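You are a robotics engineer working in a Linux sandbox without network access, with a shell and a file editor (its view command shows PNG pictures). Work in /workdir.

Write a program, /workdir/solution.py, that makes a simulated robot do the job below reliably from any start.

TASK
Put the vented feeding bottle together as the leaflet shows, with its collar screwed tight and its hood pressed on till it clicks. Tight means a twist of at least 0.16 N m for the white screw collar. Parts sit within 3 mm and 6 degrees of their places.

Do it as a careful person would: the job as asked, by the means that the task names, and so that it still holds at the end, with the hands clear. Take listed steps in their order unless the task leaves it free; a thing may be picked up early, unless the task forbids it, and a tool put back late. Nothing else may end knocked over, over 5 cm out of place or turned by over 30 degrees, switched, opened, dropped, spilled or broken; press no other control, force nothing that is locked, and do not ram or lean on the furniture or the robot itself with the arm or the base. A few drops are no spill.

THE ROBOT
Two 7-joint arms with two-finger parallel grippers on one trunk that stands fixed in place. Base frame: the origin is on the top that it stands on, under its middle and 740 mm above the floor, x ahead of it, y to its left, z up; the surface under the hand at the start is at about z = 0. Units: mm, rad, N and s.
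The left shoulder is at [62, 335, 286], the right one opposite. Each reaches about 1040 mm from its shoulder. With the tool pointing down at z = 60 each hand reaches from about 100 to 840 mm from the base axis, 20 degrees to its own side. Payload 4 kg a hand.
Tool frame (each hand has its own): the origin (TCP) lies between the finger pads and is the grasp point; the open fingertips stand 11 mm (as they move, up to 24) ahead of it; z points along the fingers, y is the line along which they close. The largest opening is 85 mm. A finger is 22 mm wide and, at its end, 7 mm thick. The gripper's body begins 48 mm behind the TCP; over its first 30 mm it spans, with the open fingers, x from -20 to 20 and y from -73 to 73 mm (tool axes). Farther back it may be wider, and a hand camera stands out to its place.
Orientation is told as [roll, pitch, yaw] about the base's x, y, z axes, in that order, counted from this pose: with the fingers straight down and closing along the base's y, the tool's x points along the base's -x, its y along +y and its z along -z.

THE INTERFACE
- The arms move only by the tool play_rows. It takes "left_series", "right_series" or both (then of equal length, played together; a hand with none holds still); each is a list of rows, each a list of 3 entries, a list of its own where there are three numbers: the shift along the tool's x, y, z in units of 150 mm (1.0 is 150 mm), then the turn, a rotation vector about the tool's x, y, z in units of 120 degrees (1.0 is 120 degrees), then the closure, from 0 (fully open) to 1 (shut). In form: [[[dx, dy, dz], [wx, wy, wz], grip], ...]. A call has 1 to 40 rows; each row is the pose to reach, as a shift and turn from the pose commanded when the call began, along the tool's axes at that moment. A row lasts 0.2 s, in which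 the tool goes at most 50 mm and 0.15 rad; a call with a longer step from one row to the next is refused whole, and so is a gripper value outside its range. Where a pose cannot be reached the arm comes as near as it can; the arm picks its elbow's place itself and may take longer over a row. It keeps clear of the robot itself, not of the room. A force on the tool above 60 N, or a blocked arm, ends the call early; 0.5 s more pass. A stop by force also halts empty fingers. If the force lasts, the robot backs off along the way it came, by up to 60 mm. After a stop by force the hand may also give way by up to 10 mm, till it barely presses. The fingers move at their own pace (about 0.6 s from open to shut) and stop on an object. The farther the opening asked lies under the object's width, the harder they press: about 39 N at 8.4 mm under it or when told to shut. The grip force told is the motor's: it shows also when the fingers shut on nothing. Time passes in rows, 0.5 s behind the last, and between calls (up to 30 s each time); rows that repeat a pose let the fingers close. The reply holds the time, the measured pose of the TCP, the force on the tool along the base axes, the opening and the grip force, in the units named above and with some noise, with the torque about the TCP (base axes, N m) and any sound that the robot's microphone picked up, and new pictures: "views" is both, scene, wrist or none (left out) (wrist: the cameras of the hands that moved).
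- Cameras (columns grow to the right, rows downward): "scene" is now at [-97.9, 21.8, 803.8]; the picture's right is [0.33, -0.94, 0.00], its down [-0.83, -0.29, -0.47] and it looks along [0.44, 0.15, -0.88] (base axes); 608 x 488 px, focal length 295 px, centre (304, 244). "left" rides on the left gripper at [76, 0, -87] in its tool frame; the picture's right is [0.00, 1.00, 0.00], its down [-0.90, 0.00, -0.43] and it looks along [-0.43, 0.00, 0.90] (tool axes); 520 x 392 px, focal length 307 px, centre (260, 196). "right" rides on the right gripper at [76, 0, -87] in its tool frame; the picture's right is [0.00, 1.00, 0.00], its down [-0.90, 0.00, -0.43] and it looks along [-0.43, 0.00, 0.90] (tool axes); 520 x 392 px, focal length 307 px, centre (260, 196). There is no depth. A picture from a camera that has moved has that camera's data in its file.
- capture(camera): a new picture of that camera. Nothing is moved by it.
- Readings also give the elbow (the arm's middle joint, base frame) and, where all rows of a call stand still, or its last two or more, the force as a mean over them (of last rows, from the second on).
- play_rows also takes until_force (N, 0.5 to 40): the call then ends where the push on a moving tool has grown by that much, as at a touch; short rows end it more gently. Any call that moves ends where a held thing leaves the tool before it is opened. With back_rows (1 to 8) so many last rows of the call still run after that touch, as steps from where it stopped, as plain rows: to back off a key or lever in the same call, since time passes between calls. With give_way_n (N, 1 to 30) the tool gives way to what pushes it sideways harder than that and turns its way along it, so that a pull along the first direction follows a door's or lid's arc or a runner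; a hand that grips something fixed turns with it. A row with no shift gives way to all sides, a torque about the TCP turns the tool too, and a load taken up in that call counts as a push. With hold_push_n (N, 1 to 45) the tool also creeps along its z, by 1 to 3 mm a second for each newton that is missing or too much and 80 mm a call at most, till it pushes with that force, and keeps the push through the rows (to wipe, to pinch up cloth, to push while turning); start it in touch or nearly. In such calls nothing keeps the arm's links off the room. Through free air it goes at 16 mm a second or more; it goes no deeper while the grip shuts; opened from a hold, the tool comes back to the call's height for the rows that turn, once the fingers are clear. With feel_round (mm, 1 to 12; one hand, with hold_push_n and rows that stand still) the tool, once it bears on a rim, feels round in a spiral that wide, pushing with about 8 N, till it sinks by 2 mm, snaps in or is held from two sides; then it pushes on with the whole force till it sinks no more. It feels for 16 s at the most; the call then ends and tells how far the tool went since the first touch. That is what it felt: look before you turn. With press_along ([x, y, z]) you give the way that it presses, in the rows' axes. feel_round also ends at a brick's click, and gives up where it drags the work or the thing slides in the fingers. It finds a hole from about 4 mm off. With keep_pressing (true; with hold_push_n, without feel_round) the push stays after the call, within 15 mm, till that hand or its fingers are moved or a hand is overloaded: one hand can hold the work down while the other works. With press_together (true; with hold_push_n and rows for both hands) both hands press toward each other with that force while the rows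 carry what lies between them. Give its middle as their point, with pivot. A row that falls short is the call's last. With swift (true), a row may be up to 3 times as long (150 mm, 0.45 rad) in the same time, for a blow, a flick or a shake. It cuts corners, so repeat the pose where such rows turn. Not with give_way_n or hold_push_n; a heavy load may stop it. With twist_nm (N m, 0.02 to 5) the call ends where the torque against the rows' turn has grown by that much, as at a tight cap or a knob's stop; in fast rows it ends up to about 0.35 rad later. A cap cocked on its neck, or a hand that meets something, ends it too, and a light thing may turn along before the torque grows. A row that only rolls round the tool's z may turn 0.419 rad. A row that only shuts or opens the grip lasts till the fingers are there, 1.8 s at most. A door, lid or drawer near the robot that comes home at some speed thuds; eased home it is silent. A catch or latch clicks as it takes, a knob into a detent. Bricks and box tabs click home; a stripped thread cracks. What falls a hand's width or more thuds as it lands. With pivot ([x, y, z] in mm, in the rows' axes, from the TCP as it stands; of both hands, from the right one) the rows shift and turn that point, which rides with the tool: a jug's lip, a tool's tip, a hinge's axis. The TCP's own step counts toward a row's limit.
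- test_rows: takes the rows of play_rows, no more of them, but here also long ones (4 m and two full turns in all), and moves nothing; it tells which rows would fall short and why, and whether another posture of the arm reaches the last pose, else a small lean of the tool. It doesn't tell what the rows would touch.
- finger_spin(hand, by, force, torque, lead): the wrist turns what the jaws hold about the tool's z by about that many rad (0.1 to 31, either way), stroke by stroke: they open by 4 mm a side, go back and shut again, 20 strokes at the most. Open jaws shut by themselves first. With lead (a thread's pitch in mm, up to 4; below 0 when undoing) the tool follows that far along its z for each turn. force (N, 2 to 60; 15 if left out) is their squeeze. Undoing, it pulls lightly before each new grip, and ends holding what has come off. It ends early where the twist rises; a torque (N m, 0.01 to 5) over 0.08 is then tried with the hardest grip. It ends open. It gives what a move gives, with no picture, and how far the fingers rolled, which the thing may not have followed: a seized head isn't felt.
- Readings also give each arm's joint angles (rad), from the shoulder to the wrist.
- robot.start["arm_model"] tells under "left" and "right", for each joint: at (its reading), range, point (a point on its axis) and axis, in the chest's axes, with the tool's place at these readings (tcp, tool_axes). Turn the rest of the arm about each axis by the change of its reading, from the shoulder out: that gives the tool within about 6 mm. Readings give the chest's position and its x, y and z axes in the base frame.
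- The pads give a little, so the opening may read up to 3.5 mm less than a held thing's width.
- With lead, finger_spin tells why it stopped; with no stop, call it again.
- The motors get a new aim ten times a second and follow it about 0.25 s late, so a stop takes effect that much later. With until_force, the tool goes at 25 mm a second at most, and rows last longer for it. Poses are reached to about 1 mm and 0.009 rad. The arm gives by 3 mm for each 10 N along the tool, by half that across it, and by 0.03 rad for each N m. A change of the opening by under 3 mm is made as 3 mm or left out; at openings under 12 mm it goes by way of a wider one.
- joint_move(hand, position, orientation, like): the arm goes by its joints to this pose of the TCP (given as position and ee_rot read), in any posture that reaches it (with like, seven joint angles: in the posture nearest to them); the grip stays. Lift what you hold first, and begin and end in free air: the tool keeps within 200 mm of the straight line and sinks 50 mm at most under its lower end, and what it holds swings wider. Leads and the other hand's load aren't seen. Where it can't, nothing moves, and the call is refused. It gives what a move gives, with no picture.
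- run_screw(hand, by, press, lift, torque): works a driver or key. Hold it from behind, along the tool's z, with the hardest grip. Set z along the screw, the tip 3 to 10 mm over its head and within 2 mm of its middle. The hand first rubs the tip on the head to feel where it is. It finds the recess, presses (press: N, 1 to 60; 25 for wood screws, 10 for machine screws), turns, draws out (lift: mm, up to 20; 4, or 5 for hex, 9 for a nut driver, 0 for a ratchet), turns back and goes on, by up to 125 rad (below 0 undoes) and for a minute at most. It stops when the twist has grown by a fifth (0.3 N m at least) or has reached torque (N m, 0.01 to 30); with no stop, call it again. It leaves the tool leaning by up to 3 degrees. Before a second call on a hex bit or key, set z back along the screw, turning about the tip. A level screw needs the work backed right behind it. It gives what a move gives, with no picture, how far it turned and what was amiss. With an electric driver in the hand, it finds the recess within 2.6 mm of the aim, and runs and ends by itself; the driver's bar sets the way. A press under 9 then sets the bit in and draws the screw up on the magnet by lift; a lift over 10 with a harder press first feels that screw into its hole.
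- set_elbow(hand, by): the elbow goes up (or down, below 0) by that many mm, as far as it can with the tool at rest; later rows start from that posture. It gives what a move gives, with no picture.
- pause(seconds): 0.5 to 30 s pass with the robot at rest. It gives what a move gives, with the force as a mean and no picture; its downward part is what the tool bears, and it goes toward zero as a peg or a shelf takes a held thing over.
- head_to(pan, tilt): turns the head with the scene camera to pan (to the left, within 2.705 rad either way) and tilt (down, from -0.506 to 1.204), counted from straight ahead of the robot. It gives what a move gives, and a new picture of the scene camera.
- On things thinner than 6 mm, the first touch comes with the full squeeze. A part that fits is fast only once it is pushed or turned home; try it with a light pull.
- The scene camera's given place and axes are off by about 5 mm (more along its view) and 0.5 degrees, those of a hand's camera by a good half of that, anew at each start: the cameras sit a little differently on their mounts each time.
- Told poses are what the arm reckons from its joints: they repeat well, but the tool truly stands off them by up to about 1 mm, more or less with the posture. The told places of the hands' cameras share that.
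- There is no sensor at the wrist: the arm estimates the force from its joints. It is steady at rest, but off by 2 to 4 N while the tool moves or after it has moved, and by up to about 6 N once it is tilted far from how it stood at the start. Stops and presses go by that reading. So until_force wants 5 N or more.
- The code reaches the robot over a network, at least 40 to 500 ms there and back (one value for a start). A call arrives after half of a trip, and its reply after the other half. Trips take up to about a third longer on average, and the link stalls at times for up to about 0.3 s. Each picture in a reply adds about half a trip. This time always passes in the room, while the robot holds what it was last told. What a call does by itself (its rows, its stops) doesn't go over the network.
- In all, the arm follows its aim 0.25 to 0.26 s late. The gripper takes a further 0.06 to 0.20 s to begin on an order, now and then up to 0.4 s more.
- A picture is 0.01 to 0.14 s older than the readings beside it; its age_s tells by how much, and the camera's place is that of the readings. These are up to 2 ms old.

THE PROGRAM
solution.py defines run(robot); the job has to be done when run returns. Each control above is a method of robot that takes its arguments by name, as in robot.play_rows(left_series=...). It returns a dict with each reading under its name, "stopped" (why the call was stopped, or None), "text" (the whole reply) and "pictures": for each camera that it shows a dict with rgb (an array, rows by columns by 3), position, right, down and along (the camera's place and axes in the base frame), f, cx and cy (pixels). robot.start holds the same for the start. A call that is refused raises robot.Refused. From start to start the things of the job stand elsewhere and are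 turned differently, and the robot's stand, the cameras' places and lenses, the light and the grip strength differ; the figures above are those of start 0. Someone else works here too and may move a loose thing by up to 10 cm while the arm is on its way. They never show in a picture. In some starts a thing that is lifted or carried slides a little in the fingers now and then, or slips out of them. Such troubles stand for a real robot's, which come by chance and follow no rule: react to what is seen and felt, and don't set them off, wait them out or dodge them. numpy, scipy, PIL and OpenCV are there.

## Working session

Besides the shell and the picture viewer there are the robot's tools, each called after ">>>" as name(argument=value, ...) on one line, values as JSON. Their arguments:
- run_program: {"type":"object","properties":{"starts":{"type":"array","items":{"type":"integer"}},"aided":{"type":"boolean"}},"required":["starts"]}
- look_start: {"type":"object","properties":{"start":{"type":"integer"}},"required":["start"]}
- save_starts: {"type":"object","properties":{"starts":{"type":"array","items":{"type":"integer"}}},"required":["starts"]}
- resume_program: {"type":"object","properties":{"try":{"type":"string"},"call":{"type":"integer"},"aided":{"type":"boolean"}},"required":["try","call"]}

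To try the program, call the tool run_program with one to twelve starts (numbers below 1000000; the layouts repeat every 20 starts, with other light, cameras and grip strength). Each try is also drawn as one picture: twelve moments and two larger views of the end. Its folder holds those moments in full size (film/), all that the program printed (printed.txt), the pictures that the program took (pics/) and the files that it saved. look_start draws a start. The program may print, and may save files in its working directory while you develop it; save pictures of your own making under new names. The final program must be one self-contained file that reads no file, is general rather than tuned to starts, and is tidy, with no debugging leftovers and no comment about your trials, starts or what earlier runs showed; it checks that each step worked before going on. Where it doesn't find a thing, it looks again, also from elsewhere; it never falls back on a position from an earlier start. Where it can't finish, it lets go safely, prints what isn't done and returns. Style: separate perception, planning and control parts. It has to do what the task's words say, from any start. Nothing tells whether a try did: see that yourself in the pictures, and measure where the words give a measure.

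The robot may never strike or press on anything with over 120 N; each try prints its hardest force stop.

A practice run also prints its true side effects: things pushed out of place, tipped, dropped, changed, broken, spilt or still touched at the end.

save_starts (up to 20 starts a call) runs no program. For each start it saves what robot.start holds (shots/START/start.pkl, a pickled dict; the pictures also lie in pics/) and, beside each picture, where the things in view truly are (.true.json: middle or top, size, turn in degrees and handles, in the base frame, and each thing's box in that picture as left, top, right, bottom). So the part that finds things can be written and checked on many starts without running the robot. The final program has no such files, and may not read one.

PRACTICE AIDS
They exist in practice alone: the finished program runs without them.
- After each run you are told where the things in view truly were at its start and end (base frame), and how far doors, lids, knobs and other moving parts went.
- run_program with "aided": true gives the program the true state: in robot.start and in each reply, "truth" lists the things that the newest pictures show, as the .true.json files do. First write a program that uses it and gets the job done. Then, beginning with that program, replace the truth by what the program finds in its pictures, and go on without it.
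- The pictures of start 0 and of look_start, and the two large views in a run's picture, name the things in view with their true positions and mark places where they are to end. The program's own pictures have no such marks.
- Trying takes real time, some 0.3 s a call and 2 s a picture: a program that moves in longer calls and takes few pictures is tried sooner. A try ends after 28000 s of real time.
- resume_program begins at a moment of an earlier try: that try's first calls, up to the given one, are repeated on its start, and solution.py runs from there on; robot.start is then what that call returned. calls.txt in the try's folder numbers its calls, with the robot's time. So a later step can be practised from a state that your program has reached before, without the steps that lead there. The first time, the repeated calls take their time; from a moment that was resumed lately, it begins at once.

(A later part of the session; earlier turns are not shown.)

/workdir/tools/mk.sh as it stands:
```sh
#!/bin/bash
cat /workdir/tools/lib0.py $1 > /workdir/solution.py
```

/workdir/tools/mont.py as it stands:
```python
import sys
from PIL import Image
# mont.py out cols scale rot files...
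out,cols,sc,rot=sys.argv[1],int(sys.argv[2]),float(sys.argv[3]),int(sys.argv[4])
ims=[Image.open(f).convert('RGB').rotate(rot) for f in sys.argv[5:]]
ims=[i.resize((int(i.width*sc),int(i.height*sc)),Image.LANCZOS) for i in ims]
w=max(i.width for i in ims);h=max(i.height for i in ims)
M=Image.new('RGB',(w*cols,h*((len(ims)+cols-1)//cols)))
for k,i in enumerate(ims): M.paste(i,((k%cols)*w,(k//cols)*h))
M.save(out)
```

View /workdir/tmp/a.png

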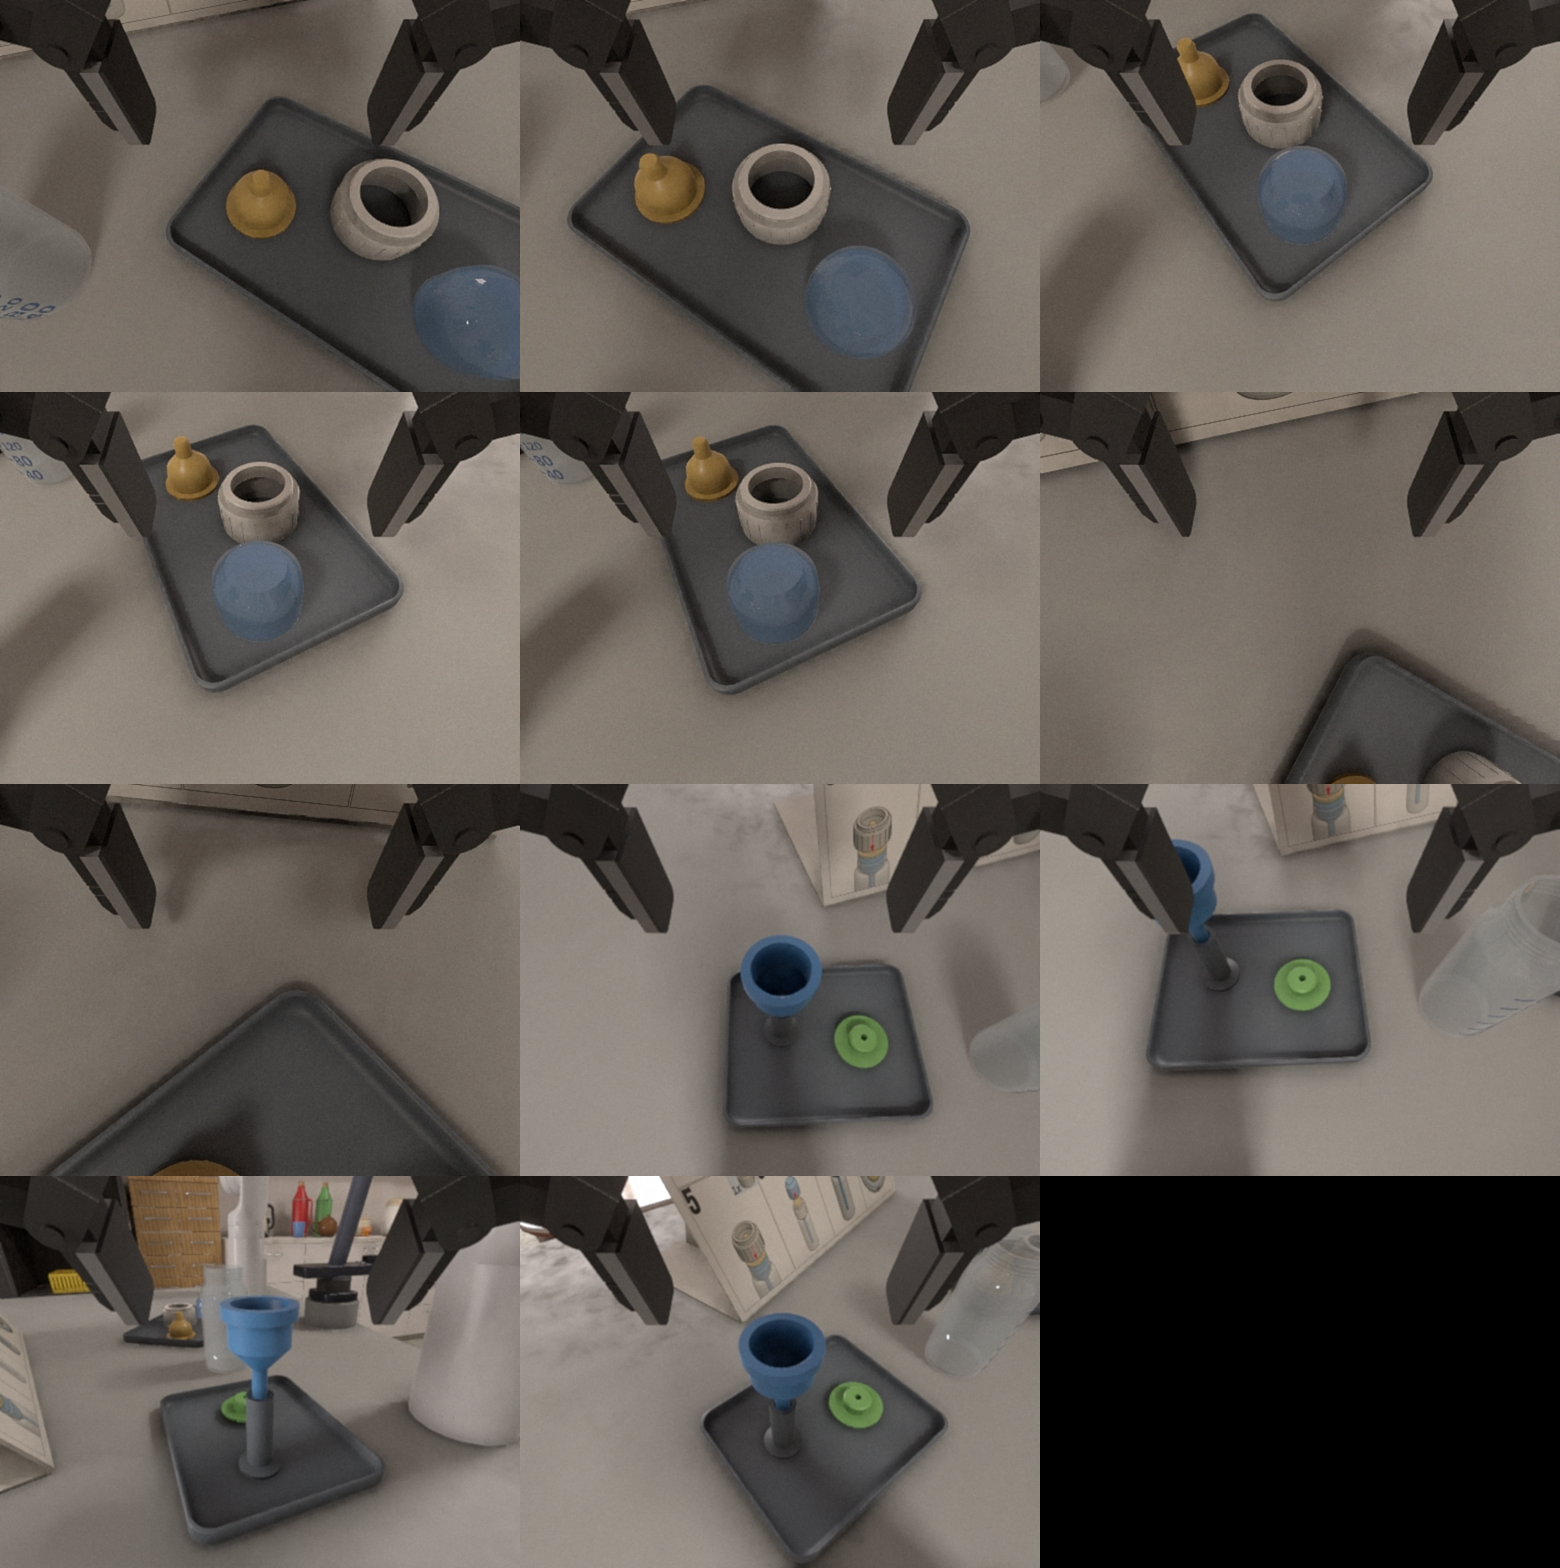

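```bash
cd /workdir; cat > tmp/k.py <<'E'
import pickle,numpy as np
from scipy.spatial.transform import Rotation as Rot
np.set_printoptions(precision=3,suppress=True,linewidth=150)
for s in (0,7,8):
  d=pickle.load(open(f'shots/{s}/start.pkl','rb'))
  for h in ('left','right'):
    m=d['arm_model'][h]
    P=np.array(m['point']);A=np.array(m['axis']);at=np.array(m['at'])
    R=np.eye(3);t=np.zeros(3);Ps=[];As=[]
    for p,a,q in zip(P,A,-at):
        Ps.append(R@p+t);As.append(R@a)
        Ri=Rot.from_rotvec(a/np.linalg.norm(a)*q).as_matrix()
        t=R@(p-Ri@p)+t;R=R@Ri
    print(s,h);print(np.c_[np.array(Ps),np.array(As)] if s==0 else '');print(R@m['tcp']+t,(R@np.array(m['tool_axes']).T).ravel())
E
python3 tmp/k.py; cat runs/004_start0/calls.txt | cut -c1-200 | head -8
```

```text
0 left
[[  60.     330.    -128.3      0.       0.      -1.   ]
 [  59.974  335.371    0.      -0.       1.       0.   ]
 [  59.951  341.761  210.403    0.      -0.       1.   ]
 [  59.936  335.361  420.817   -0.       1.      -0.   ]
 [  60.017  328.972  629.259    0.       0.       1.   ]
 [  59.953  328.814  735.204   -0.       1.      -0.   ]
 [  59.939  328.659  902.704   -0.      -0.       1.   ]]
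[  59.948  328.658 1044.704] [-1.  0. -0. -0. -1. -0. -0. -0.  1.]
0 right
[[  60.    -330.    -128.3      0.       0.       1.   ]
 [  60.021 -335.376    0.      -0.       1.       0.   ]
 [  59.993 -341.713  210.403   -0.      -0.      -1.   ]
 [  59.997 -335.32   420.806    0.       1.       0.   ]
 [  60.008 -329.016  629.235    0.      -0.      -1.   ]
 [  60.007 -328.811  735.157    0.       1.      -0.   ]
 [  59.974 -328.694  902.557    0.       0.      -1.   ]]
[  59.863 -328.781 1044.657] [-1. -0. -0.  0. -1. -0. -0. -0.  1.]
7 left

[  59.952  328.703 1044.642] [-1. -0.  0.  0. -1.  0.  0.  0.  1.]
7 right

[  59.975 -328.609 1044.687] [-1.  0. -0. -0. -1. -0. -0. -0.  1.]
8 left

[  60.139  328.804 1044.65 ] [-1. -0.  0.  0. -1. -0.  0. -0.  1.]
8 right

[  60.088 -328.502 1044.561] [-1. -0.  0.  0. -1.  0.  0.  0.  1.]
1 1.1 s play_rows
2 2.7 s play_rows
3 3.8 s play_rows
4 5.0 s play_rows
5 6.4 s play_rows
6 7.7 s play_rows
7 10.6 s play_rows
8 12.3 s play_rows
```

```bash
cd /workdir; cat > tools/lib0.py <<'E'
import numpy as np, cv2, pickle, json
from scipy.spatial.transform import Rotation as Rot
np.set_printoptions(precision=2,suppress=True,linewidth=170)
R0=np.diag([-1.,1,-1])
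def rpy(r=0,p=0,y=0): return Rot.from_euler('xyz',[r,p,y]).as_matrix()@R0
def to_rpy(R): return Rot.from_matrix(R@R0.T).as_euler('xyz')
def rod(a,q):
    K=np.array([[0,-a[2],a[1]],[a[2],0,-a[0]],[-a[1],a[0],0]]); return np.eye(3)+np.sin(q)*K+(1-np.cos(q))*K@K
class Kin:
    def __init__(s,start,hand):
        m=start['arm_model'][hand]; C=np.array(start['chest axes']).T; o=np.array(start['chest position'])
        s.P=np.array(m['point'])@C.T+o; s.A=np.array(m['axis'])@C.T; s.A/=np.linalg.norm(s.A,axis=1)[:,None]
        s.at=np.array(m['at']); s.lim=np.array(m['range']); s.tcp=C@m['tcp']+o; s.Rt=C@np.array(m['tool_axes']).T
    def fk(s,q):
        R=np.eye(3);t=np.zeros(3);P=[];A=[]
        for p,a,d in zip(s.P,s.A,q-s.at):
            P.append(R@p+t);A.append(R@a); Ri=rod(a,d); t=R@(p-Ri@p)+t;R=R@Ri
        return R@s.tcp+t,R@s.Rt,np.array(P),np.array(A)
    def ik(s,p,R,q,n=60,gain=0.3):
        q=np.array(q,float)
        for i in range(n):
            pp,RR,P,A=s.fk(q)
            e=np.r_[(p-pp)/300,Rot.from_matrix(R@RR.T).as_rotvec()]
            J=np.r_[np.cross(A,pp-P).T/300,A.T]
            Ji=J.T@np.linalg.inv(J@J.T+1e-4*np.eye(6))
            z=np.zeros(7); z[2]=-gain*q[2]*(i<n-8)
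            dq=Ji@e+z-Ji@(J@z); dq*=min(1,0.3/max(1e-9,abs(dq).max()))
            q=np.clip(q+dq,s.lim[:,0]+.02,s.lim[:,1]-.02)
        return q,np.linalg.norm(e)*300
    def best(s,p,R):
        out=[]
        d=p-s.P[0]; az=np.arctan2(d[1],d[0])*s.A[0][2]
        for q7 in (-2,0,2):
            q,e=s.ik(p,R,[az,.5,0,1.6,0,1.,q7])
            out.append((round(e,0),-np.minimum(q-s.lim[:,0],s.lim[:,1]-q).min(),q))
        out.sort(key=lambda t:t[:2]); return out[0][2],out[0][0]
class Arm:
    def __init__(s,robot,hand,st):
        s.robot=robot; s.hand=hand; s.st=st; s.grip=1-min(85,st['r'][hand+'_gripper_width'])/85; s.sync()
        if 'arm_model' in robot.start: s.kin=Kin(robot.start,hand)
    def sync(s):
        r=s.st['r']; s.p=np.array(r[s.hand+'_position'],float); s.R=rpy(*r[s.hand+'_ee_rot'])
    def rows(s,p,R,grip,step=40,rstep=0.13,hold=0):
        d=s.R.T@(np.array(p,float)-s.p); w=Rot.from_matrix(s.R.T@R).as_rotvec()
        n=int(max(1,np.ceil(np.linalg.norm(d)/step),np.ceil(np.linalg.norm(w)/rstep)))
        rows=[[list(d*k/n/150),list(w*k/n/np.radians(120)),grip] for k in range(1,n+1)]
        return rows+[rows[-1]]*hold
    def move(s,p=None,R=None,grip=None,step=40,hold=0,rstep=0.13,**kw):
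        p=s.p if p is None else np.array(p,float); R=s.R if R is None else R
        if grip is not None: s.grip=grip
        rows=s.rows(p,R,s.grip,step,rstep,hold=hold)
        r=s.robot.play_rows(**{s.hand+'_series':rows},**kw); s.st['r']=r
        s.p,s.R=p,R
        if r['stopped'] or 'out of reach' in r['text'] or 'hold_push_n' in kw: s.sync()
        s.say(r)
        return r
    def jump(s,p,R):
        p=np.array(p,float); q,e=s.kin.best(p,R)
        if e>2: print('IK err',e,q)
        r=s.robot.joint_move(hand=s.hand,position=list(p),orientation=list(to_rpy(R)),like=list(q)); s.st['r']=r
        s.p,s.R=p,R; s.say(r); return r
    def say(s,r):
        h=s.hand
        print(h[0],'t',r['t'],r[h+'_position'],r[h+'_ee_rot'],'F',r[h+'_wrist_force'],'M',r[h+'_moment'],'w',r[h+'_gripper_width'],r[h+'_finger_force'],'q',np.round(r[h+'_joint angles'],2))
        ex=[l for l in r['text'].split('\n') if not l.startswith(('left_','right_','t:','chest','head pan','left joints allow','right joints allow'))]
        if ex or r['stopped']: print('   TEXT',ex,r['stopped'])
CAM=np.array([76,0,-87.]); ALONG=np.array([-0.432,0,0.902])
def look_pose(target,dist,R):
    return np.array(target,float)-R@(ALONG*dist+CAM)
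def truth(r,tag=''):
    T={t['name'].split()[-1]:t for t in r.get('truth',[])}
    print(tag,{k:(t['centre'],t['tilt'],t['yaw']) for k,t in T.items() if k not in('tray','leaflet')})
    return T
E
cat > tmp/e3.py <<'E'
def run(robot):
    st={'r':robot.start}
    A=Arm(robot,'right',st)
    T=truth(robot.start)
    def pose(t,az,tilt,dist):
        R=rpy(0,-(np.radians(tilt)-0.446),np.radians(az))
        return look_pose(t,dist,R),R
    p,R=pose([520,-118,25],60,70,190)
    A.jump(p+[0,0,200],R)
    for t,az,tilt,dist in [([538,-118,25],70,72,170),([608,-89,25],65,68,190),([674,-125,25],55,72,170),([441,-47,90],75,85,190),([441,-47,110],75,60,170),([441,-47,110],75,30,170),([329,-69,13],75,65,190)]:
        p,R=pose(t,az,tilt,dist); print(A.kin.best(p,R))
        A.move(p+[0,0,40],R)
        A.move(p,R,views='wrist')
        A.move(p+[0,0,60],R)
E
tools/mk.sh tmp/e3.py
```

```text
(no output)
```

>>> run_program(starts=[7], aided=true)

```text
start 7: the program ran to its end; ended at 42 s after 22 calls; force stops 0; side effects: none; picture: runs/005_start7/film.png
truly, at the start (base frame, mm): wide-neck feeding bottle middle [441.0, -47.0, 63.0], turned -15.0 degrees; blue vent tube middle [260.0, -53.0, 65.0], turned -1.0 degrees; green vent plug middle [329.0, -69.0, 13.0], turned -1.0 degrees; yellow latex teat middle [538.0, -118.0, 25.0], turned -3.0 degrees; white screw collar middle [608.0, -89.0, 21.0], turned -3.0 degrees; blue teat hood middle [674.0, -125.0, 25.0], turned -3.0 degrees; feeding bottle leaflet middle [532.0, 171.0, 133.0], turned -14.0 degrees; vent parts tray middle [295.0, -63.0, 32.0], turned -1.0 degrees; teat parts tray middle [607.0, -107.0, 7.0], turned -3.0 degrees
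truly, at the end (base frame, mm): wide-neck feeding bottle middle [441.0, -47.0, 63.0], turned -15.0 degrees; blue vent tube middle [260.0, -53.0, 65.0], turned -1.0 degrees; green vent plug middle [329.0, -69.0, 13.0], turned -1.0 degrees; yellow latex teat middle [538.0, -118.0, 25.0], turned -3.0 degrees; white screw collar middle [608.0, -89.0, 21.0], turned -3.0 degrees; blue teat hood middle [674.0, -125.0, 25.0], turned -3.0 degrees; vent parts tray middle [295.0, -63.0, 32.0], turned -1.0 degrees; feeding bottle leaflet middle [532.0, 171.0, 133.0], turned -14.0 degrees; teat parts tray middle [607.0, -107.0, 7.0], turned -3.0 degrees
63, -0.2, -0.42] w 85.1 0.0 q [-0.31  0.61 -0.2   2.35 -1.55  0.91 -0.22]
r t 25.6 [420.9, -120.4, 127.3] [-0.003, -1.036, 1.316] F [-2.7, -2.1, -0.2] M [0.06, -0.02, 0.02] w 85.1 0.1 q [-0.3   0.75 -0.18  2.36 -1.63  0.91 -0.04]
r t 26.9 [421.5, -120.0, 188.1] [-0.005, -1.033, 1.316] F [-4.3, -2.2, -3.3] M [0.15, -0.23, -0.63] w 85.1 0.1 q [-0.31  0.54 -0.2   2.34 -1.49  0.92 -0.32]
(array([ 0.24,  0.37, -0.  ,  2.15, -1.09,  0.59, -1.14]), np.float64(0.0))
r t 28.9 [432.0, -81.4, 206.5] [-0.002, -0.599, 1.311] F [-0.7, -1.3, -0.9] M [0.11, 0.16, -0.11] w 85.1 0.0 q [ 0.33  0.28  0.11  2.1  -0.96  0.7  -1.32]
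r t 30.2 [431.5, -81.8, 165.6] [0.0, -0.6, 1.309] F [-2.8, -0.8, -0.9] M [0.18, -0.38, -0.12] w 85.1 0.3 q [ 0.28  0.37  0.06  2.15 -1.12  0.61 -1.12]
r t 31.4 [431.3, -80.9, 226.7] [-0.002, -0.599, 1.309] F [-2.0, -0.2, -2.1] M [0.18, -0.32, -0.32] w 85.1 0.0 q [ 0.34  0.24  0.13  2.07 -0.89  0.74 -1.4 ]
(array([ 0.6 ,  0.48,  0.  ,  1.69, -0.06,  0.92, -2.4 ]), np.float64(0.0))
r t 33.3 [441.0, -49.7, 216.8] [-0.005, -0.077, 1.306] F [-1.7, -0.4, 0.3] M [-0.08, -0.08, -0.03] w 85.1 0.2 q [ 0.89  0.44  0.43  1.63 -0.26  1.06 -2.22]
r t 34.4 [439.9, -49.5, 175.8] [-0.003, -0.075, 1.306] F [-1.0, -0.3, 1.2] M [-0.11, 0.19, -0.02] w 85.1 0.1 q [ 0.88  0.49  0.41  1.7  -0.29  0.95 -2.19]
r t 35.7 [440.0, -50.0, 236.3] [-0.003, -0.075, 1.306] F [-0.5, 0.8, 0.8] M [-0.05, -0.02, 0.0] w 85.1 0.1 q [ 0.9   0.42  0.43  1.6  -0.25  1.12 -2.24]
(array([ 0.34,  0.64,  0.39,  2.51,  1.26, -0.95,  3.03]), np.float64(84.0))
r t 39.1 [325.9, -118.6, 125.6] [0.0, -0.63, 1.307] F [-2.0, -0.9, -0.9] M [0.19, 0.01, -0.15] w 85.1 0.1 q [-0.29  0.42 -0.57  2.53 -1.72  0.34 -0.36]
   TEXT ['right hand out of reach, approached as far as the arm can: row 5 (row 5: joint 4 at its end (1 is at the shoulder); short by 18.0 mm and 0.052 rad)'] None
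r t 40.6 [325.3, -118.3, 122.8] [0.001, -0.637, 1.307] F [-1.8, -0.9, -0.4] M [0.0, -0.17, -0.19] w 85.1 0.0 q [-0.48  0.52 -0.84  2.53 -1.98  0.19 -0.09]
   TEXT ['right hand out of reach, approached as far as the arm can: row 1 (row 1: joint 4 at its end (1 is at the shoulder); short by 23.0 mm and 0.035 rad)'] None
r t 41.7 [324.1, -119.3, 123.6] [0.001, -0.635, 1.307] F [-1.0, -0.3, -0.7] M [-0.04, 0.13, -0.05] w 85.1 0.0 q [-0.51  0.53 -0.88  2.53 -2.04  0.17 -0.04]
   TEXT ['right hand out of reach, approached as far as the arm can: row 1 (row 1: joint 4 at its end (1 is at the shoulder); short by 16.0 mm and 0.052 rad)'] None
```

```bash
cd /workdir; P=runs/005_start7/pics; ls $P | grep png | tr '\n' ' '; cat > tools/crop.py <<'E'
import sys
from PIL import Image
# crop.py out cols scale x0 y0 x1 y1 files (crop in the rotated picture)
out,cols,sc=sys.argv[1],int(sys.argv[2]),float(sys.argv[3]); box=tuple(map(int,sys.argv[4:8]))
ims=[Image.open(f).convert('RGB').rotate(180).crop(box) for f in sys.argv[8:]]
ims=[i.resize((int(i.width*sc),int(i.height*sc)),Image.LANCZOS) for i in ims]
w=max(i.width for i in ims);h=max(i.height for i in ims)
M=Image.new('RGB',(w*cols,h*((len(ims)+cols-1)//cols)))
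for k,i in enumerate(ims): M.paste(i,((k%cols)*w,(k//cols)*h))
M.save(out)
E
python3 tools/crop.py tmp/a.png 3 2.6 160 100 360 300 $(ls $P/*.png | sed -n 4,9p)
```

```text
000_left.png 000_right.png 000_scene.png 004_right.png 008_right.png 011_right.png 015_right.png 019_right.png 022_right.png 026_right.png 
```

View /workdir/tmp/a.png

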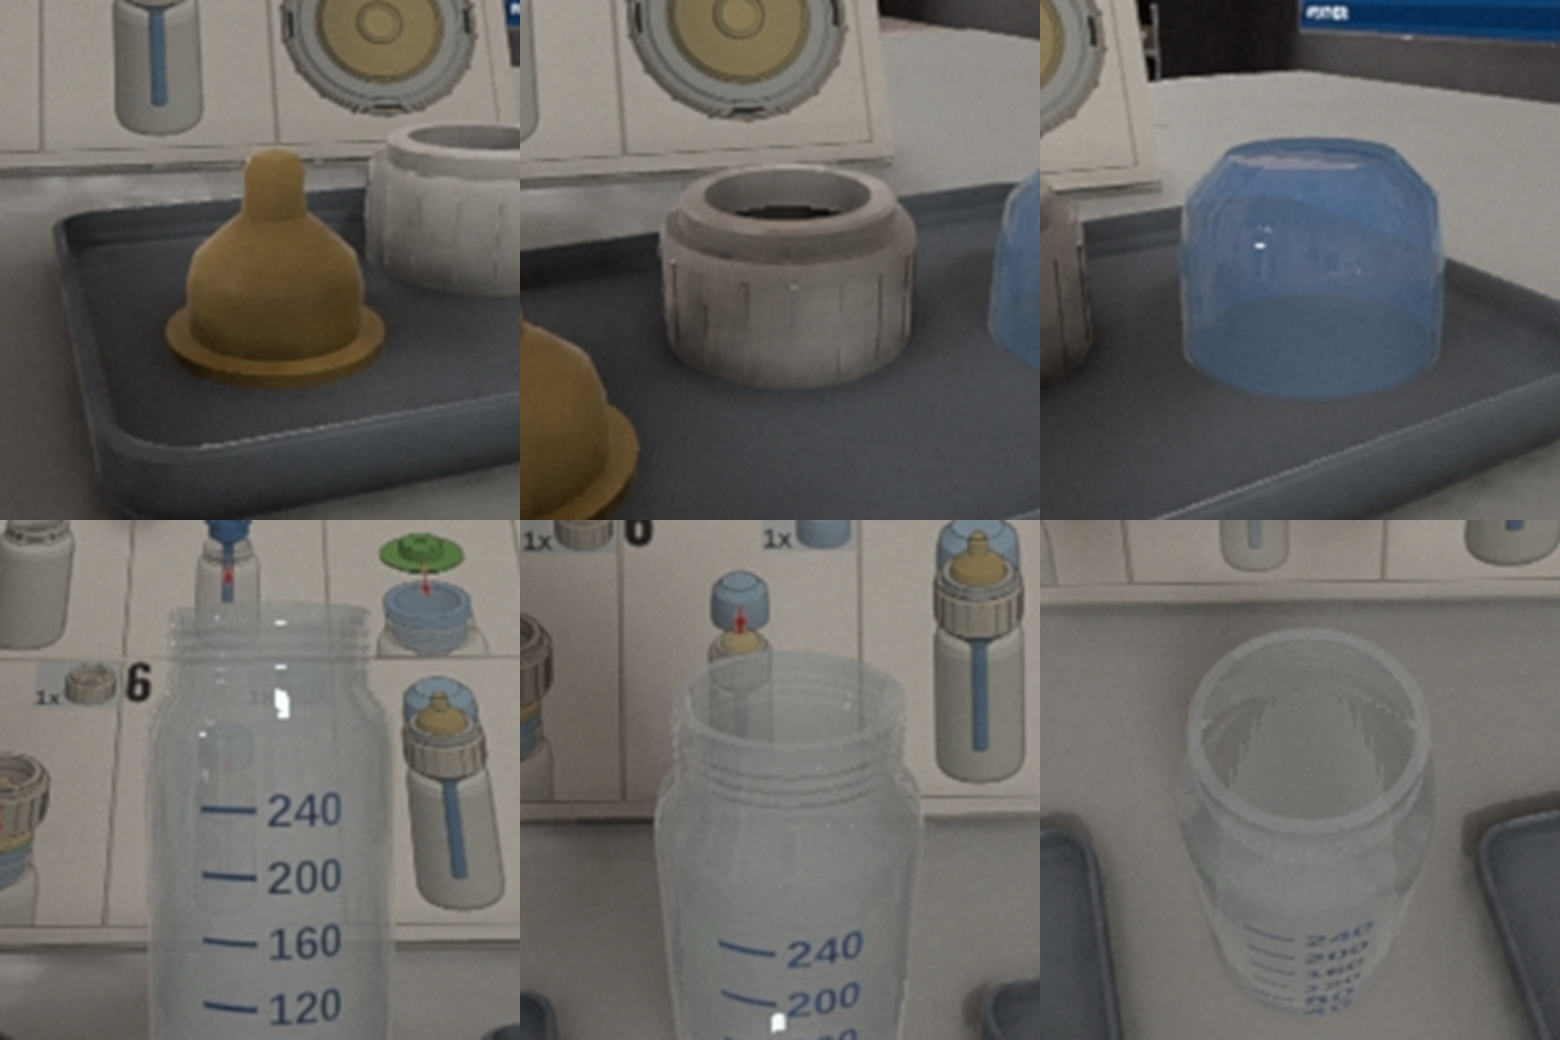

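```bash
cd /workdir; cat > tmp/e4.py <<'E'
def g(w): return 1-w/85
def run(robot):
    st={'r':robot.start}
    A=Arm(robot,'right',st); B=Arm(robot,'left',st)
    T=truth(robot.start)
    xy=lambda n,z: np.array(T[n]['centre'][:2]+[z],float)
    B.jump([300,600,350],rpy(0,0,-2.3))
    R=rpy(0,0,-np.pi/2)
    A.jump([250,150,330],R)
    # tube
    A.move(xy('tube',190),grip=g(70),views='wrist')
    A.move(xy('tube',138),hold=2,views='wrist')
    A.move(grip=g(40),views='wrist')
    A.move(xy('tube',205),step=20,views='wrist')
    A.move([255,240,270],step=30)
    r=A.move(xy('bottle',270),step=30,hold=2,views='wrist'); truth(r,'tube over')
    r=A.move(xy('bottle',185),step=20,hold=2,views='wrist'); truth(r)
    r=A.move(xy('bottle',140),step=5,until_force=6,views='wrist'); truth(r)
    r=A.move(grip=g(62),views='wrist'); truth(r)
    r=A.move(xy('bottle',200),hold=2,views='wrist'); truth(r,'tube done')
    # plug
    A.move(xy('plug',200),grip=g(45))
    A.move(xy('plug',80),hold=2,views='wrist')
    A.move(xy('plug',37),step=20,hold=2,views='wrist')
    A.move(grip=g(15),views='wrist')
    r=A.move(xy('plug',190),step=25,hold=2,views='wrist'); truth(r)
    r=A.move(xy('bottle',190),step=25,hold=2,views='wrist'); truth(r)
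    r=A.move(xy('bottle',150),step=4,until_force=6,views='wrist'); truth(r)
    r=A.move(grip=g(40),views='wrist'); truth(r)
    r=A.move(xy('bottle',210),hold=2,views='wrist'); truth(r,'plug done')
    # teat
    A.move(xy('teat',210),rpy(0,0,np.pi+.1),grip=g(55))
    A.move(xy('teat',90),hold=2,views='wrist')
    A.move(xy('teat',32),step=20,hold=2,views='wrist')
    A.move(grip=g(33),views='wrist')
    r=A.move(xy('teat',200),step=25,hold=2,views='wrist'); truth(r)
    r=A.move(xy('bottle',200),step=25,hold=2,views='wrist'); truth(r)
    r=A.move(xy('bottle',155),step=4,until_force=6,views='wrist'); truth(r)
    r=A.move(grip=g(55),views='wrist'); truth(r)
    r=A.move(xy('bottle',230),hold=2,views='wrist'); truth(r,'teat done')
E
tools/mk.sh tmp/e4.py
```

```text
(no output)
```

>>> run_program(starts=[0], aided=true)

```text
start 0: the program ran to its end; ended at 66 s after 30 calls; force stops 0; side effects: none; picture: runs/006_start0/film.png
truly, at the start (base frame, mm): wide-neck feeding bottle middle [239.0, 134.0, 63.0], turned -76.0 degrees; blue vent tube middle [266.0, 330.0, 65.0], turned -88.0 degrees; green vent plug middle [254.0, 260.0, 13.0], turned -88.0 degrees; yellow latex teat middle [282.0, -1.0, 25.0], turned -122.0 degrees; white screw collar middle [274.0, -76.0, 21.0], turned -122.0 degrees; blue teat hood middle [210.0, -116.0, 25.0], turned -122.0 degrees; feeding bottle leaflet middle [561.0, 109.0, 133.0], turned -73.0 degrees; teat parts tray middle [259.0, -66.0, 7.0], turned -122.0 degrees; vent parts tray middle [257.0, 295.0, 32.0], turned -88.0 degrees
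truly, at the end (base frame, mm): wide-neck feeding bottle middle [239.0, 134.0, 63.0], turned -76.0 degrees; blue vent tube middle [239.0, 134.0, 73.0], turned -88.0 degrees; green vent plug middle [239.0, 135.0, 136.0], turned -88.0 degrees; yellow latex teat middle [283.0, -5.0, 25.0], turned -124.0 degrees; white screw collar middle [274.0, -76.0, 21.0], turned -122.0 degrees; blue teat hood middle [210.0, -116.0, 25.0], turned -122.0 degrees; vent parts tray middle [257.0, 295.0, 32.0], turned -88.0 degrees; teat parts tray middle [259.0, -67.0, 7.0], turned -122.0 degrees; feeding bottle leaflet middle [561.0, 109.0, 133.0], turned -73.0 degrees
99 -0.2   0.66 -0.68]
   TEXT ['stopped in row 3 (right hand): the held thing left the tool; the commanded pose is now the measured one'] stopped in row 3 (right hand): the held thing left the tool; the commanded pose is now the measured one
 {'bottle': ([239.0, 134.0, 63.0], 0, -76.0), 'tube': ([239.0, 134.0, 73.0], 0, -88.0), 'plug': ([239.0, 135.0, 136.0], 0, -88.0), 'teat': ([283.0, -5.0, 25.0], 0, -124.0), 'collar': ([274.0, -76.0, 21.0], 0, -122.0), 'hood': ([210.0, -116.0, 25.0], 0, -122.0)}
r t 59.5 [238.6, 133.3, 199.8] [0.002, 0.0, -3.044] F [0.2, -0.4, -1.4] M [0.03, -0.13, 0.04] w 32.6 0.1 q [ 1.37  0.54  0.27  1.5  -0.15  1.13 -0.97]
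 {'bottle': ([239.0, 134.0, 63.0], 0, -76.0), 'tube': ([239.0, 134.0, 73.0], 0, -88.0), 'plug': ([239.0, 135.0, 136.0], 0, -88.0), 'teat': ([283.0, -5.0, 25.0], 0, -124.0), 'collar': ([274.0, -76.0, 21.0], 0, -122.0), 'hood': ([210.0, -116.0, 25.0], 0, -122.0)}
r t 62.8 [239.0, 134.0, 158.4] [0.0, 0.0, -3.044] F [-0.1, -0.7, 2.1] M [0.04, -0.03, -0.08] w 32.6 0.1 q [ 1.36  0.59  0.25  1.56 -0.17  1.01 -0.96]
   TEXT ["stopped in row 12 (right hand): the force on the tool changed by as much as was asked; the commanded pose now lies on the row's line, as far along as the tool got"] stopped in row 12 (right hand): the force on the tool changed by as much as was asked; the commanded pose now lies on the row's line, as far along as the tool got
 {'bottle': ([239.0, 134.0, 63.0], 0, -76.0), 'tube': ([239.0, 134.0, 73.0], 0, -88.0), 'plug': ([239.0, 135.0, 136.0], 0, -88.0), 'teat': ([283.0, -5.0, 25.0], 0, -124.0), 'collar': ([274.0, -76.0, 21.0], 0, -122.0), 'hood': ([210.0, -116.0, 25.0], 0, -122.0)}
r t 64.0 [238.9, 133.9, 158.2] [0.002, 0.0, -3.044] F [0.0, -0.7, 1.2] M [0.05, -0.04, -0.07] w 54.7 0.1 q [ 1.36  0.59  0.25  1.56 -0.17  1.01 -0.96]
 {'bottle': ([239.0, 134.0, 63.0], 0, -76.0), 'tube': ([239.0, 134.0, 73.0], 0, -88.0), 'plug': ([239.0, 135.0, 136.0], 0, -88.0), 'teat': ([283.0, -5.0, 25.0], 0, -124.0), 'collar': ([274.0, -76.0, 21.0], 0, -122.0), 'hood': ([210.0, -116.0, 25.0], 0, -122.0)}
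r t 65.5 [238.8, 133.4, 229.9] [0.0, 0.0, -3.044] F [1.0, -1.6, -0.4] M [0.32, -0.01, 0.02] w 54.7 0.0 q [ 1.36  0.51  0.26  1.44 -0.13  1.21 -0.99]
teat done {'bottle': ([239.0, 134.0, 63.0], 0, -76.0), 'tube': ([239.0, 134.0, 73.0], 0, -88.0), 'plug': ([239.0, 135.0, 136.0], 0, -88.0), 'teat': ([283.0, -5.0, 25.0], 0, -124.0), 'collar': ([274.0, -76.0, 21.0], 0, -122.0), 'hood': ([210.0, -116.0, 25.0], 0, -122.0)}
```

```bash
cd /workdir; grep -v "^ {" runs/006_start0/printed.txt | cut -c1-190 | sed 's/q \[.*//' | head -36;  P=runs/006_start0/pics; ls $P | grep png | tr '\n' ' '; python3 tools/mont.py tmp/a.png 4 0.75 180 $(ls $P/*.png | sed -n '4,23p')
```

```text
l t 8.0 [299.9, 599.8, 349.6] [0.0, 0.001, -2.296] F [-1.2, -0.4, -1.4] M [0.06, -0.09, -0.14] w 85.1 0.1 
r t 14.4 [250.3, 149.9, 329.9] [0.0, 0.002, -1.567] F [0.4, -1.8, -1.0] M [0.33, -0.07, 0.07] w 85.1 0.1 
r t 16.4 [266.0, 330.1, 189.4] [-0.002, 0.0, -1.567] F [0.2, -2.1, -0.2] M [0.4, -0.25, -0.06] w 70.1 0.1 
r t 17.9 [265.8, 329.9, 138.2] [-0.002, 0.002, -1.567] F [1.2, 0.0, -0.9] M [-0.07, -0.11, 0.11] w 70.1 0.0 
r t 19.6 [265.8, 329.9, 138.1] [0.0, 0.002, -1.567] F [1.4, 0.1, -0.9] M [-0.08, -0.08, 0.1] w 46.4 22.7 
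r t 21.1 [265.8, 329.7, 204.7] [0.0, 0.002, -1.567] F [-0.1, -0.2, -0.6] M [0.01, -0.3, -0.08] w 46.4 23.2 
r t 22.6 [255.2, 239.3, 269.5] [-0.002, 0.002, -1.567] F [0.9, 1.6, -0.4] M [-0.38, -0.11, -0.03] w 46.4 23.2 
r t 24.4 [238.9, 133.7, 269.6] [0.0, 0.002, -1.567] F [0.4, 0.8, -1.5] M [-0.23, -0.1, 0.12] w 46.4 23.1 
tube over {'bottle': ([239.0, 134.0, 63.0], 0, -76.0), 'tube': ([239.0, 134.0, 196.0], 0, -88.0), 'plug': ([254.0, 260.0, 13.0], 0, -88.0), 'teat': ([282.0, -1.0, 25.0], 0, -122.0), 'collar'
r t 26.4 [238.8, 134.0, 185.0] [0.0, 0.002, -1.567] F [-0.7, -0.4, -0.2] M [0.09, -0.38, 0.24] w 46.4 22.5 
r t 29.1 [239.5, 134.1, 146.4] [0.0, 0.002, -1.567] F [-1.1, -0.8, -0.1] M [0.04, -0.39, -0.03] w 46.4 22.6 
   TEXT ["stopped in row 9 (right hand): the force on the tool changed by as much as was asked; the commanded pose now lies on the row's line, as far along as the tool got"] stopped in row 9
r t 30.4 [239.5, 134.0, 146.3] [0.0, 0.002, -1.567] F [-0.9, -0.5, -0.5] M [0.0, -0.39, -0.02] w 62.4 0.0 
r t 31.8 [238.3, 134.2, 199.6] [0.0, 0.002, -1.567] F [-0.3, 0.7, -1.5] M [-0.11, -0.32, -0.12] w 62.4 0.0 
tube done {'bottle': ([239.0, 134.0, 63.0], 0, -76.0), 'tube': ([239.0, 134.0, 73.0], 0, -88.0), 'plug': ([254.0, 260.0, 13.0], 0, -88.0), 'teat': ([282.0, -1.0, 25.0], 0, -122.0), 'collar':
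r t 33.3 [254.0, 259.8, 198.8] [-0.002, -0.002, -1.567] F [-0.7, -1.0, 0.0] M [-0.04, -0.38, 0.04] w 45.4 0.0 
r t 34.9 [254.6, 259.5, 79.2] [0.0, 0.002, -1.567] F [0.3, 0.4, -0.1] M [-0.09, -0.26, 0.06] w 45.4 0.1 
r t 36.5 [253.9, 259.4, 36.3] [0.0, 0.002, -1.567] F [-0.4, -0.8, 0.4] M [0.23, -0.26, 0.1] w 45.4 0.1 
r t 38.3 [254.0, 259.5, 36.5] [0.0, 0.002, -1.567] F [-0.4, -0.7, 0.5] M [0.22, -0.27, 0.11] w 24.0 37.9 
r t 40.8 [254.1, 259.8, 189.9] [0.0, 0.002, -1.567] F [0.4, 0.6, -0.7] M [0.02, -0.02, 0.03] w 24.0 38.2 
r t 43.0 [238.4, 133.8, 189.6] [0.0, 0.002, -1.567] F [0.8, -0.4, 0.1] M [-0.01, 0.03, 0.08] w 24.0 37.9 
r t 45.7 [238.7, 134.3, 159.6] [0.0, 0.002, -1.567] F [0.1, -0.4, 1.7] M [-0.04, -0.01, 0.11] w 24.0 37.7 
   TEXT ["stopped in row 10 (right hand): the force on the tool changed by as much as was asked; the commanded pose now lies on the row's line, as far along as the tool got"] stopped in row 
r t 46.9 [238.7, 134.3, 159.5] [0.0, 0.002, -1.567] F [0.1, -0.1, 1.4] M [-0.07, -0.01, 0.1] w 40.3 0.1 
r t 48.4 [238.6, 133.9, 209.9] [0.0, 0.002, -1.567] F [-0.3, 0.4, 0.8] M [-0.08, -0.33, 0.16] w 40.3 0.1 
plug done {'bottle': ([239.0, 134.0, 63.0], 0, -76.0), 'tube': ([239.0, 134.0, 73.0], 0, -88.0), 'plug': ([239.0, 135.0, 136.0], 0, -88.0), 'teat': ([282.0, -1.0, 25.0], 0, -122.0), 'collar'
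r t 51.4 [281.4, -1.6, 210.2] [-0.002, 0.0, -3.047] F [-0.5, 0.3, -0.9] M [-0.06, -0.16, 0.04] w 55.0 0.0 
r t 53.0 [281.3, -1.5, 90.3] [0.002, 0.0, -3.044] F [-0.2, 0.0, 0.9] M [-0.11, -0.15, -0.03] w 55.0 0.1 
r t 54.7 [280.9, -2.1, 32.3] [0.002, 0.0, -3.044] F [-0.2, -1.5, 0.3] M [0.16, -0.1, -0.07] w 55.0 0.0 
r t 55.7 [280.9, -2.0, 32.8] [0.0, 0.0, -3.044] F [0.0, -1.2, 1.1] M [0.13, -0.11, -0.1] w 33.9 2.4 
r t 56.9 [281.0, -1.9, 94.1] [-0.002, 0.002, -3.044] F [-0.1, -0.1, -0.5] M [0.0, -0.22, -0.01] w 32.6 0.0 
   TEXT ['stopped in row 3 (right hand): the held thing left the tool; the commanded pose is now the measured one'] stopped in row 3 (right hand): the held thing left the tool; the commanded
r t 59.5 [238.6, 133.3, 199.8] [0.002, 0.0, -3.044] F [0.2, -0.4, -1.4] M [0.03, -0.13, 0.04] w 32.6 0.1 
r t 62.8 [239.0, 134.0, 158.4] [0.0, 0.0, -3.044] F [-0.1, -0.7, 2.1] M [0.04, -0.03, -0.08] w 32.6 0.1 
   TEXT ["stopped in row 12 (right hand): the force on the tool changed by as much as was asked; the commanded pose now lies on the row's line, as far along as the tool got"] stopped in row 
r t 64.0 [238.9, 133.9, 158.2] [0.002, 0.0, -3.044] F [0.0, -0.7, 1.2] M [0.05, -0.04, -0.07] w 54.7 0.1 
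000_left.png 000_right.png 000_scene.png 005_right.png 006_right.png 007_right.png 009_right.png 011_right.png 012_right.png 014_right.png 015_right.png 016_right.png 019_right.png 020_right.png 021_right.png 023_right.png 024_right.png 025_right.png 027_right.png 028_right.png 031_right.png 032_right.png 033_right.png 034_right.png 036_right.png 037_right.png 039_right.png 040_right.png 
```

View /workdir/tmp/a.png

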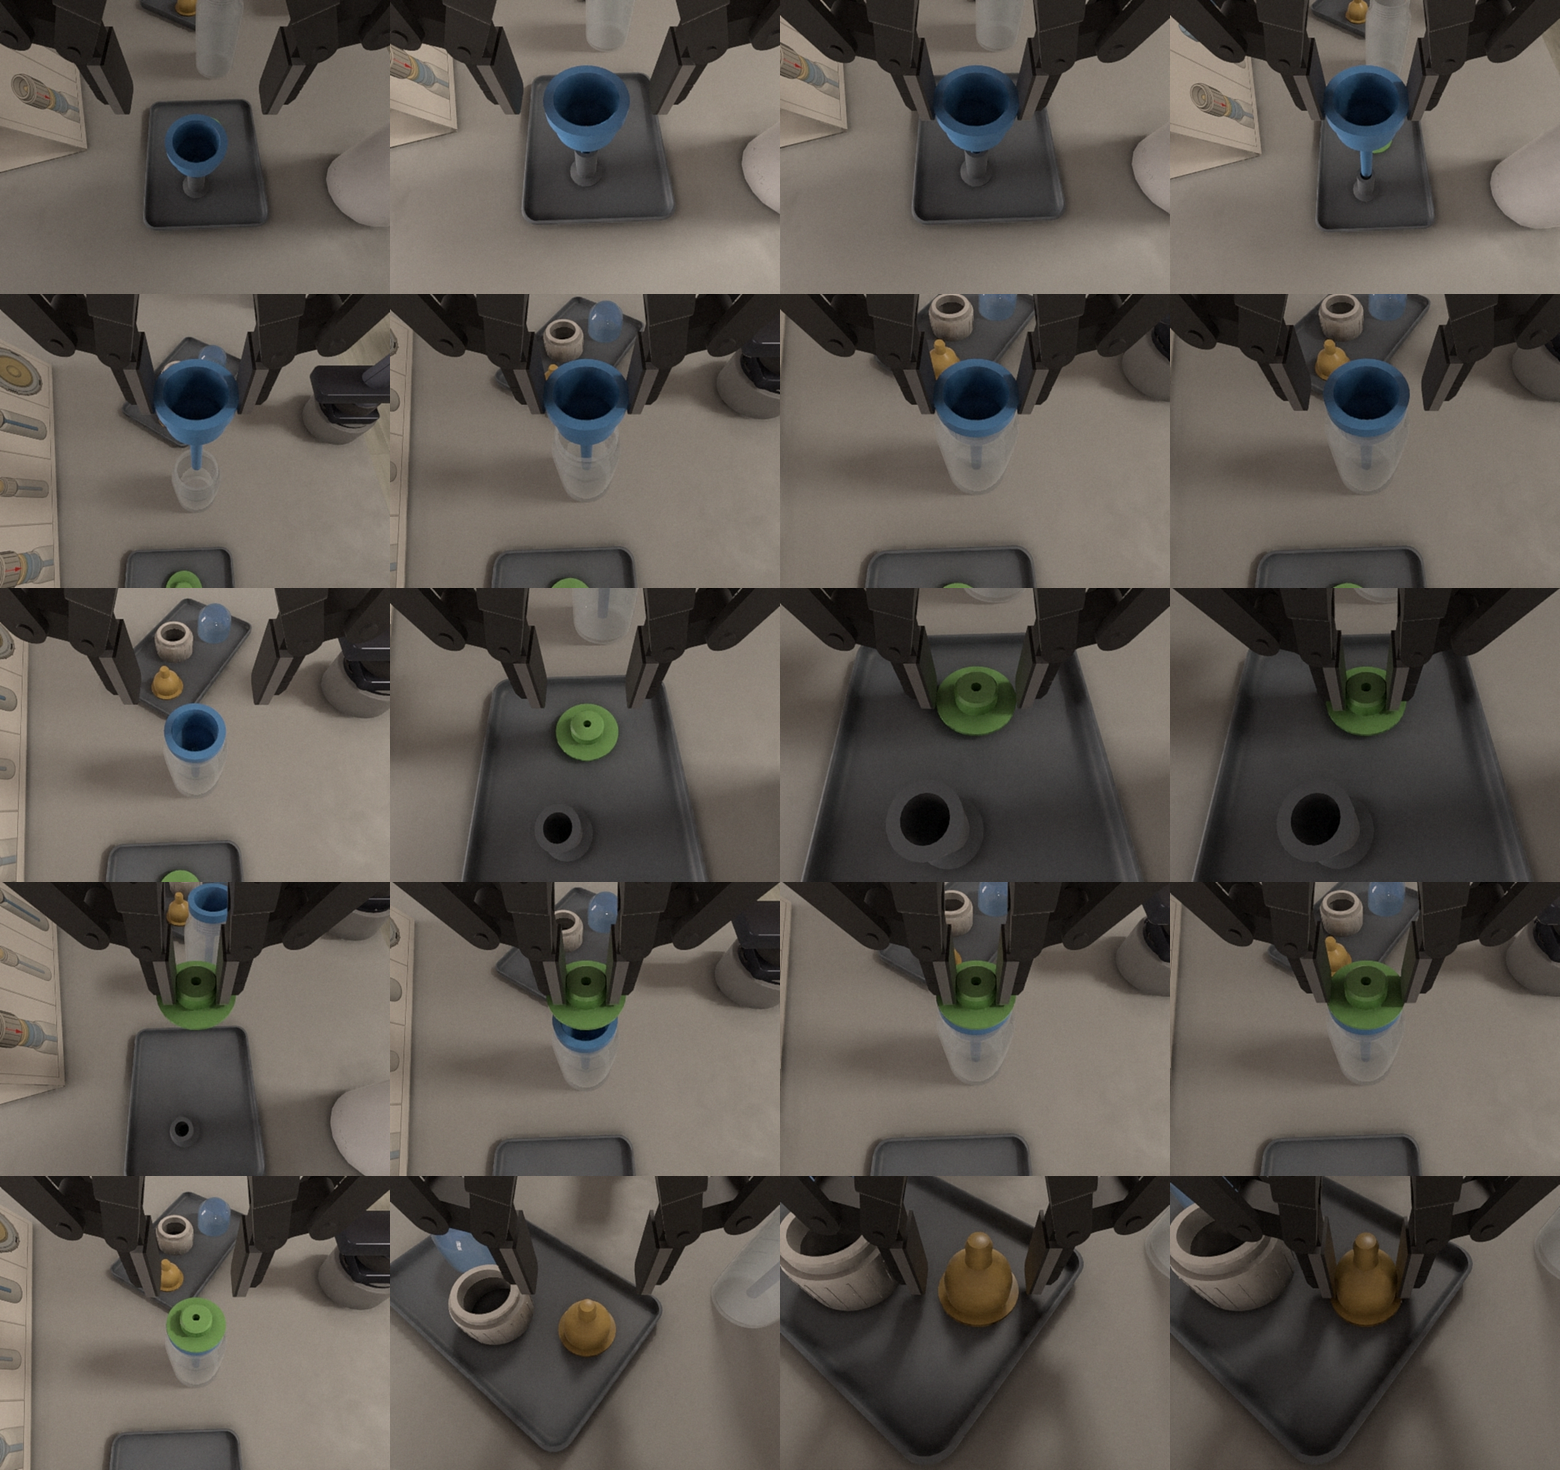

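```bash
cd /workdir; sed -n 19,23p runs/006_start0/calls.txt; cat > tmp/e5.py <<'E'
def g(w): return 1-w/85
def run(robot):
    st={'r':robot.start}
    A=Arm(robot,'right',st)
    T={'bottle':[239,134],'teat':[282,-1],'collar':[274,-76],'hood':[210,-116]}
    xy=lambda n,z: np.array(T[n]+[z],float)
    # teat
    A.move(xy('teat',210),rpy(0,0,np.pi+.1),grip=g(55))
    A.move(xy('teat',90),hold=2)
    A.move(xy('teat',32),step=20,hold=2)
    A.move(grip=g(31),hold=3)
    A.move(grip=g(27),hold=3,views='wrist')
    r=A.move(xy('teat',200),step=25,hold=2,views='wrist'); truth(r)
    r=A.move(xy('bottle',200),step=25,hold=2,views='wrist'); truth(r)
    r=A.move(xy('bottle',155),step=4,until_force=6,views='wrist'); truth(r)
    r=A.move(grip=g(55),views='wrist'); truth(r)
    r=A.move(xy('bottle',230),hold=2,views='wrist'); truth(r,'teat done')
    # collar
    A.move(xy('collar',230),rpy(0,0,np.pi*0.62),grip=g(80))
    A.move(xy('collar',90),hold=2,views='wrist')
    A.move(xy('collar',32),step=20,hold=2,views='wrist')
    A.move(grip=1,views='wrist')
    r=A.move(xy('collar',220),step=25,hold=2); truth(r)
    r=A.move(xy('bottle',220),rpy(0,0,np.pi*1.1),step=25,hold=2,views='wrist'); truth(r)
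    r=A.move(xy('bottle',175),step=10,hold=2,views='wrist'); truth(r)
    r=A.move(xy('bottle',135),step=3,until_force=6,views='wrist'); truth(r)
    print(r['text'])
E
tools/mk.sh tmp/e5.py
```

```text
19 45.7 s play_rows
20 46.9 s play_rows
21 48.4 s play_rows
22 51.4 s play_rows
23 53.0 s play_rows
```

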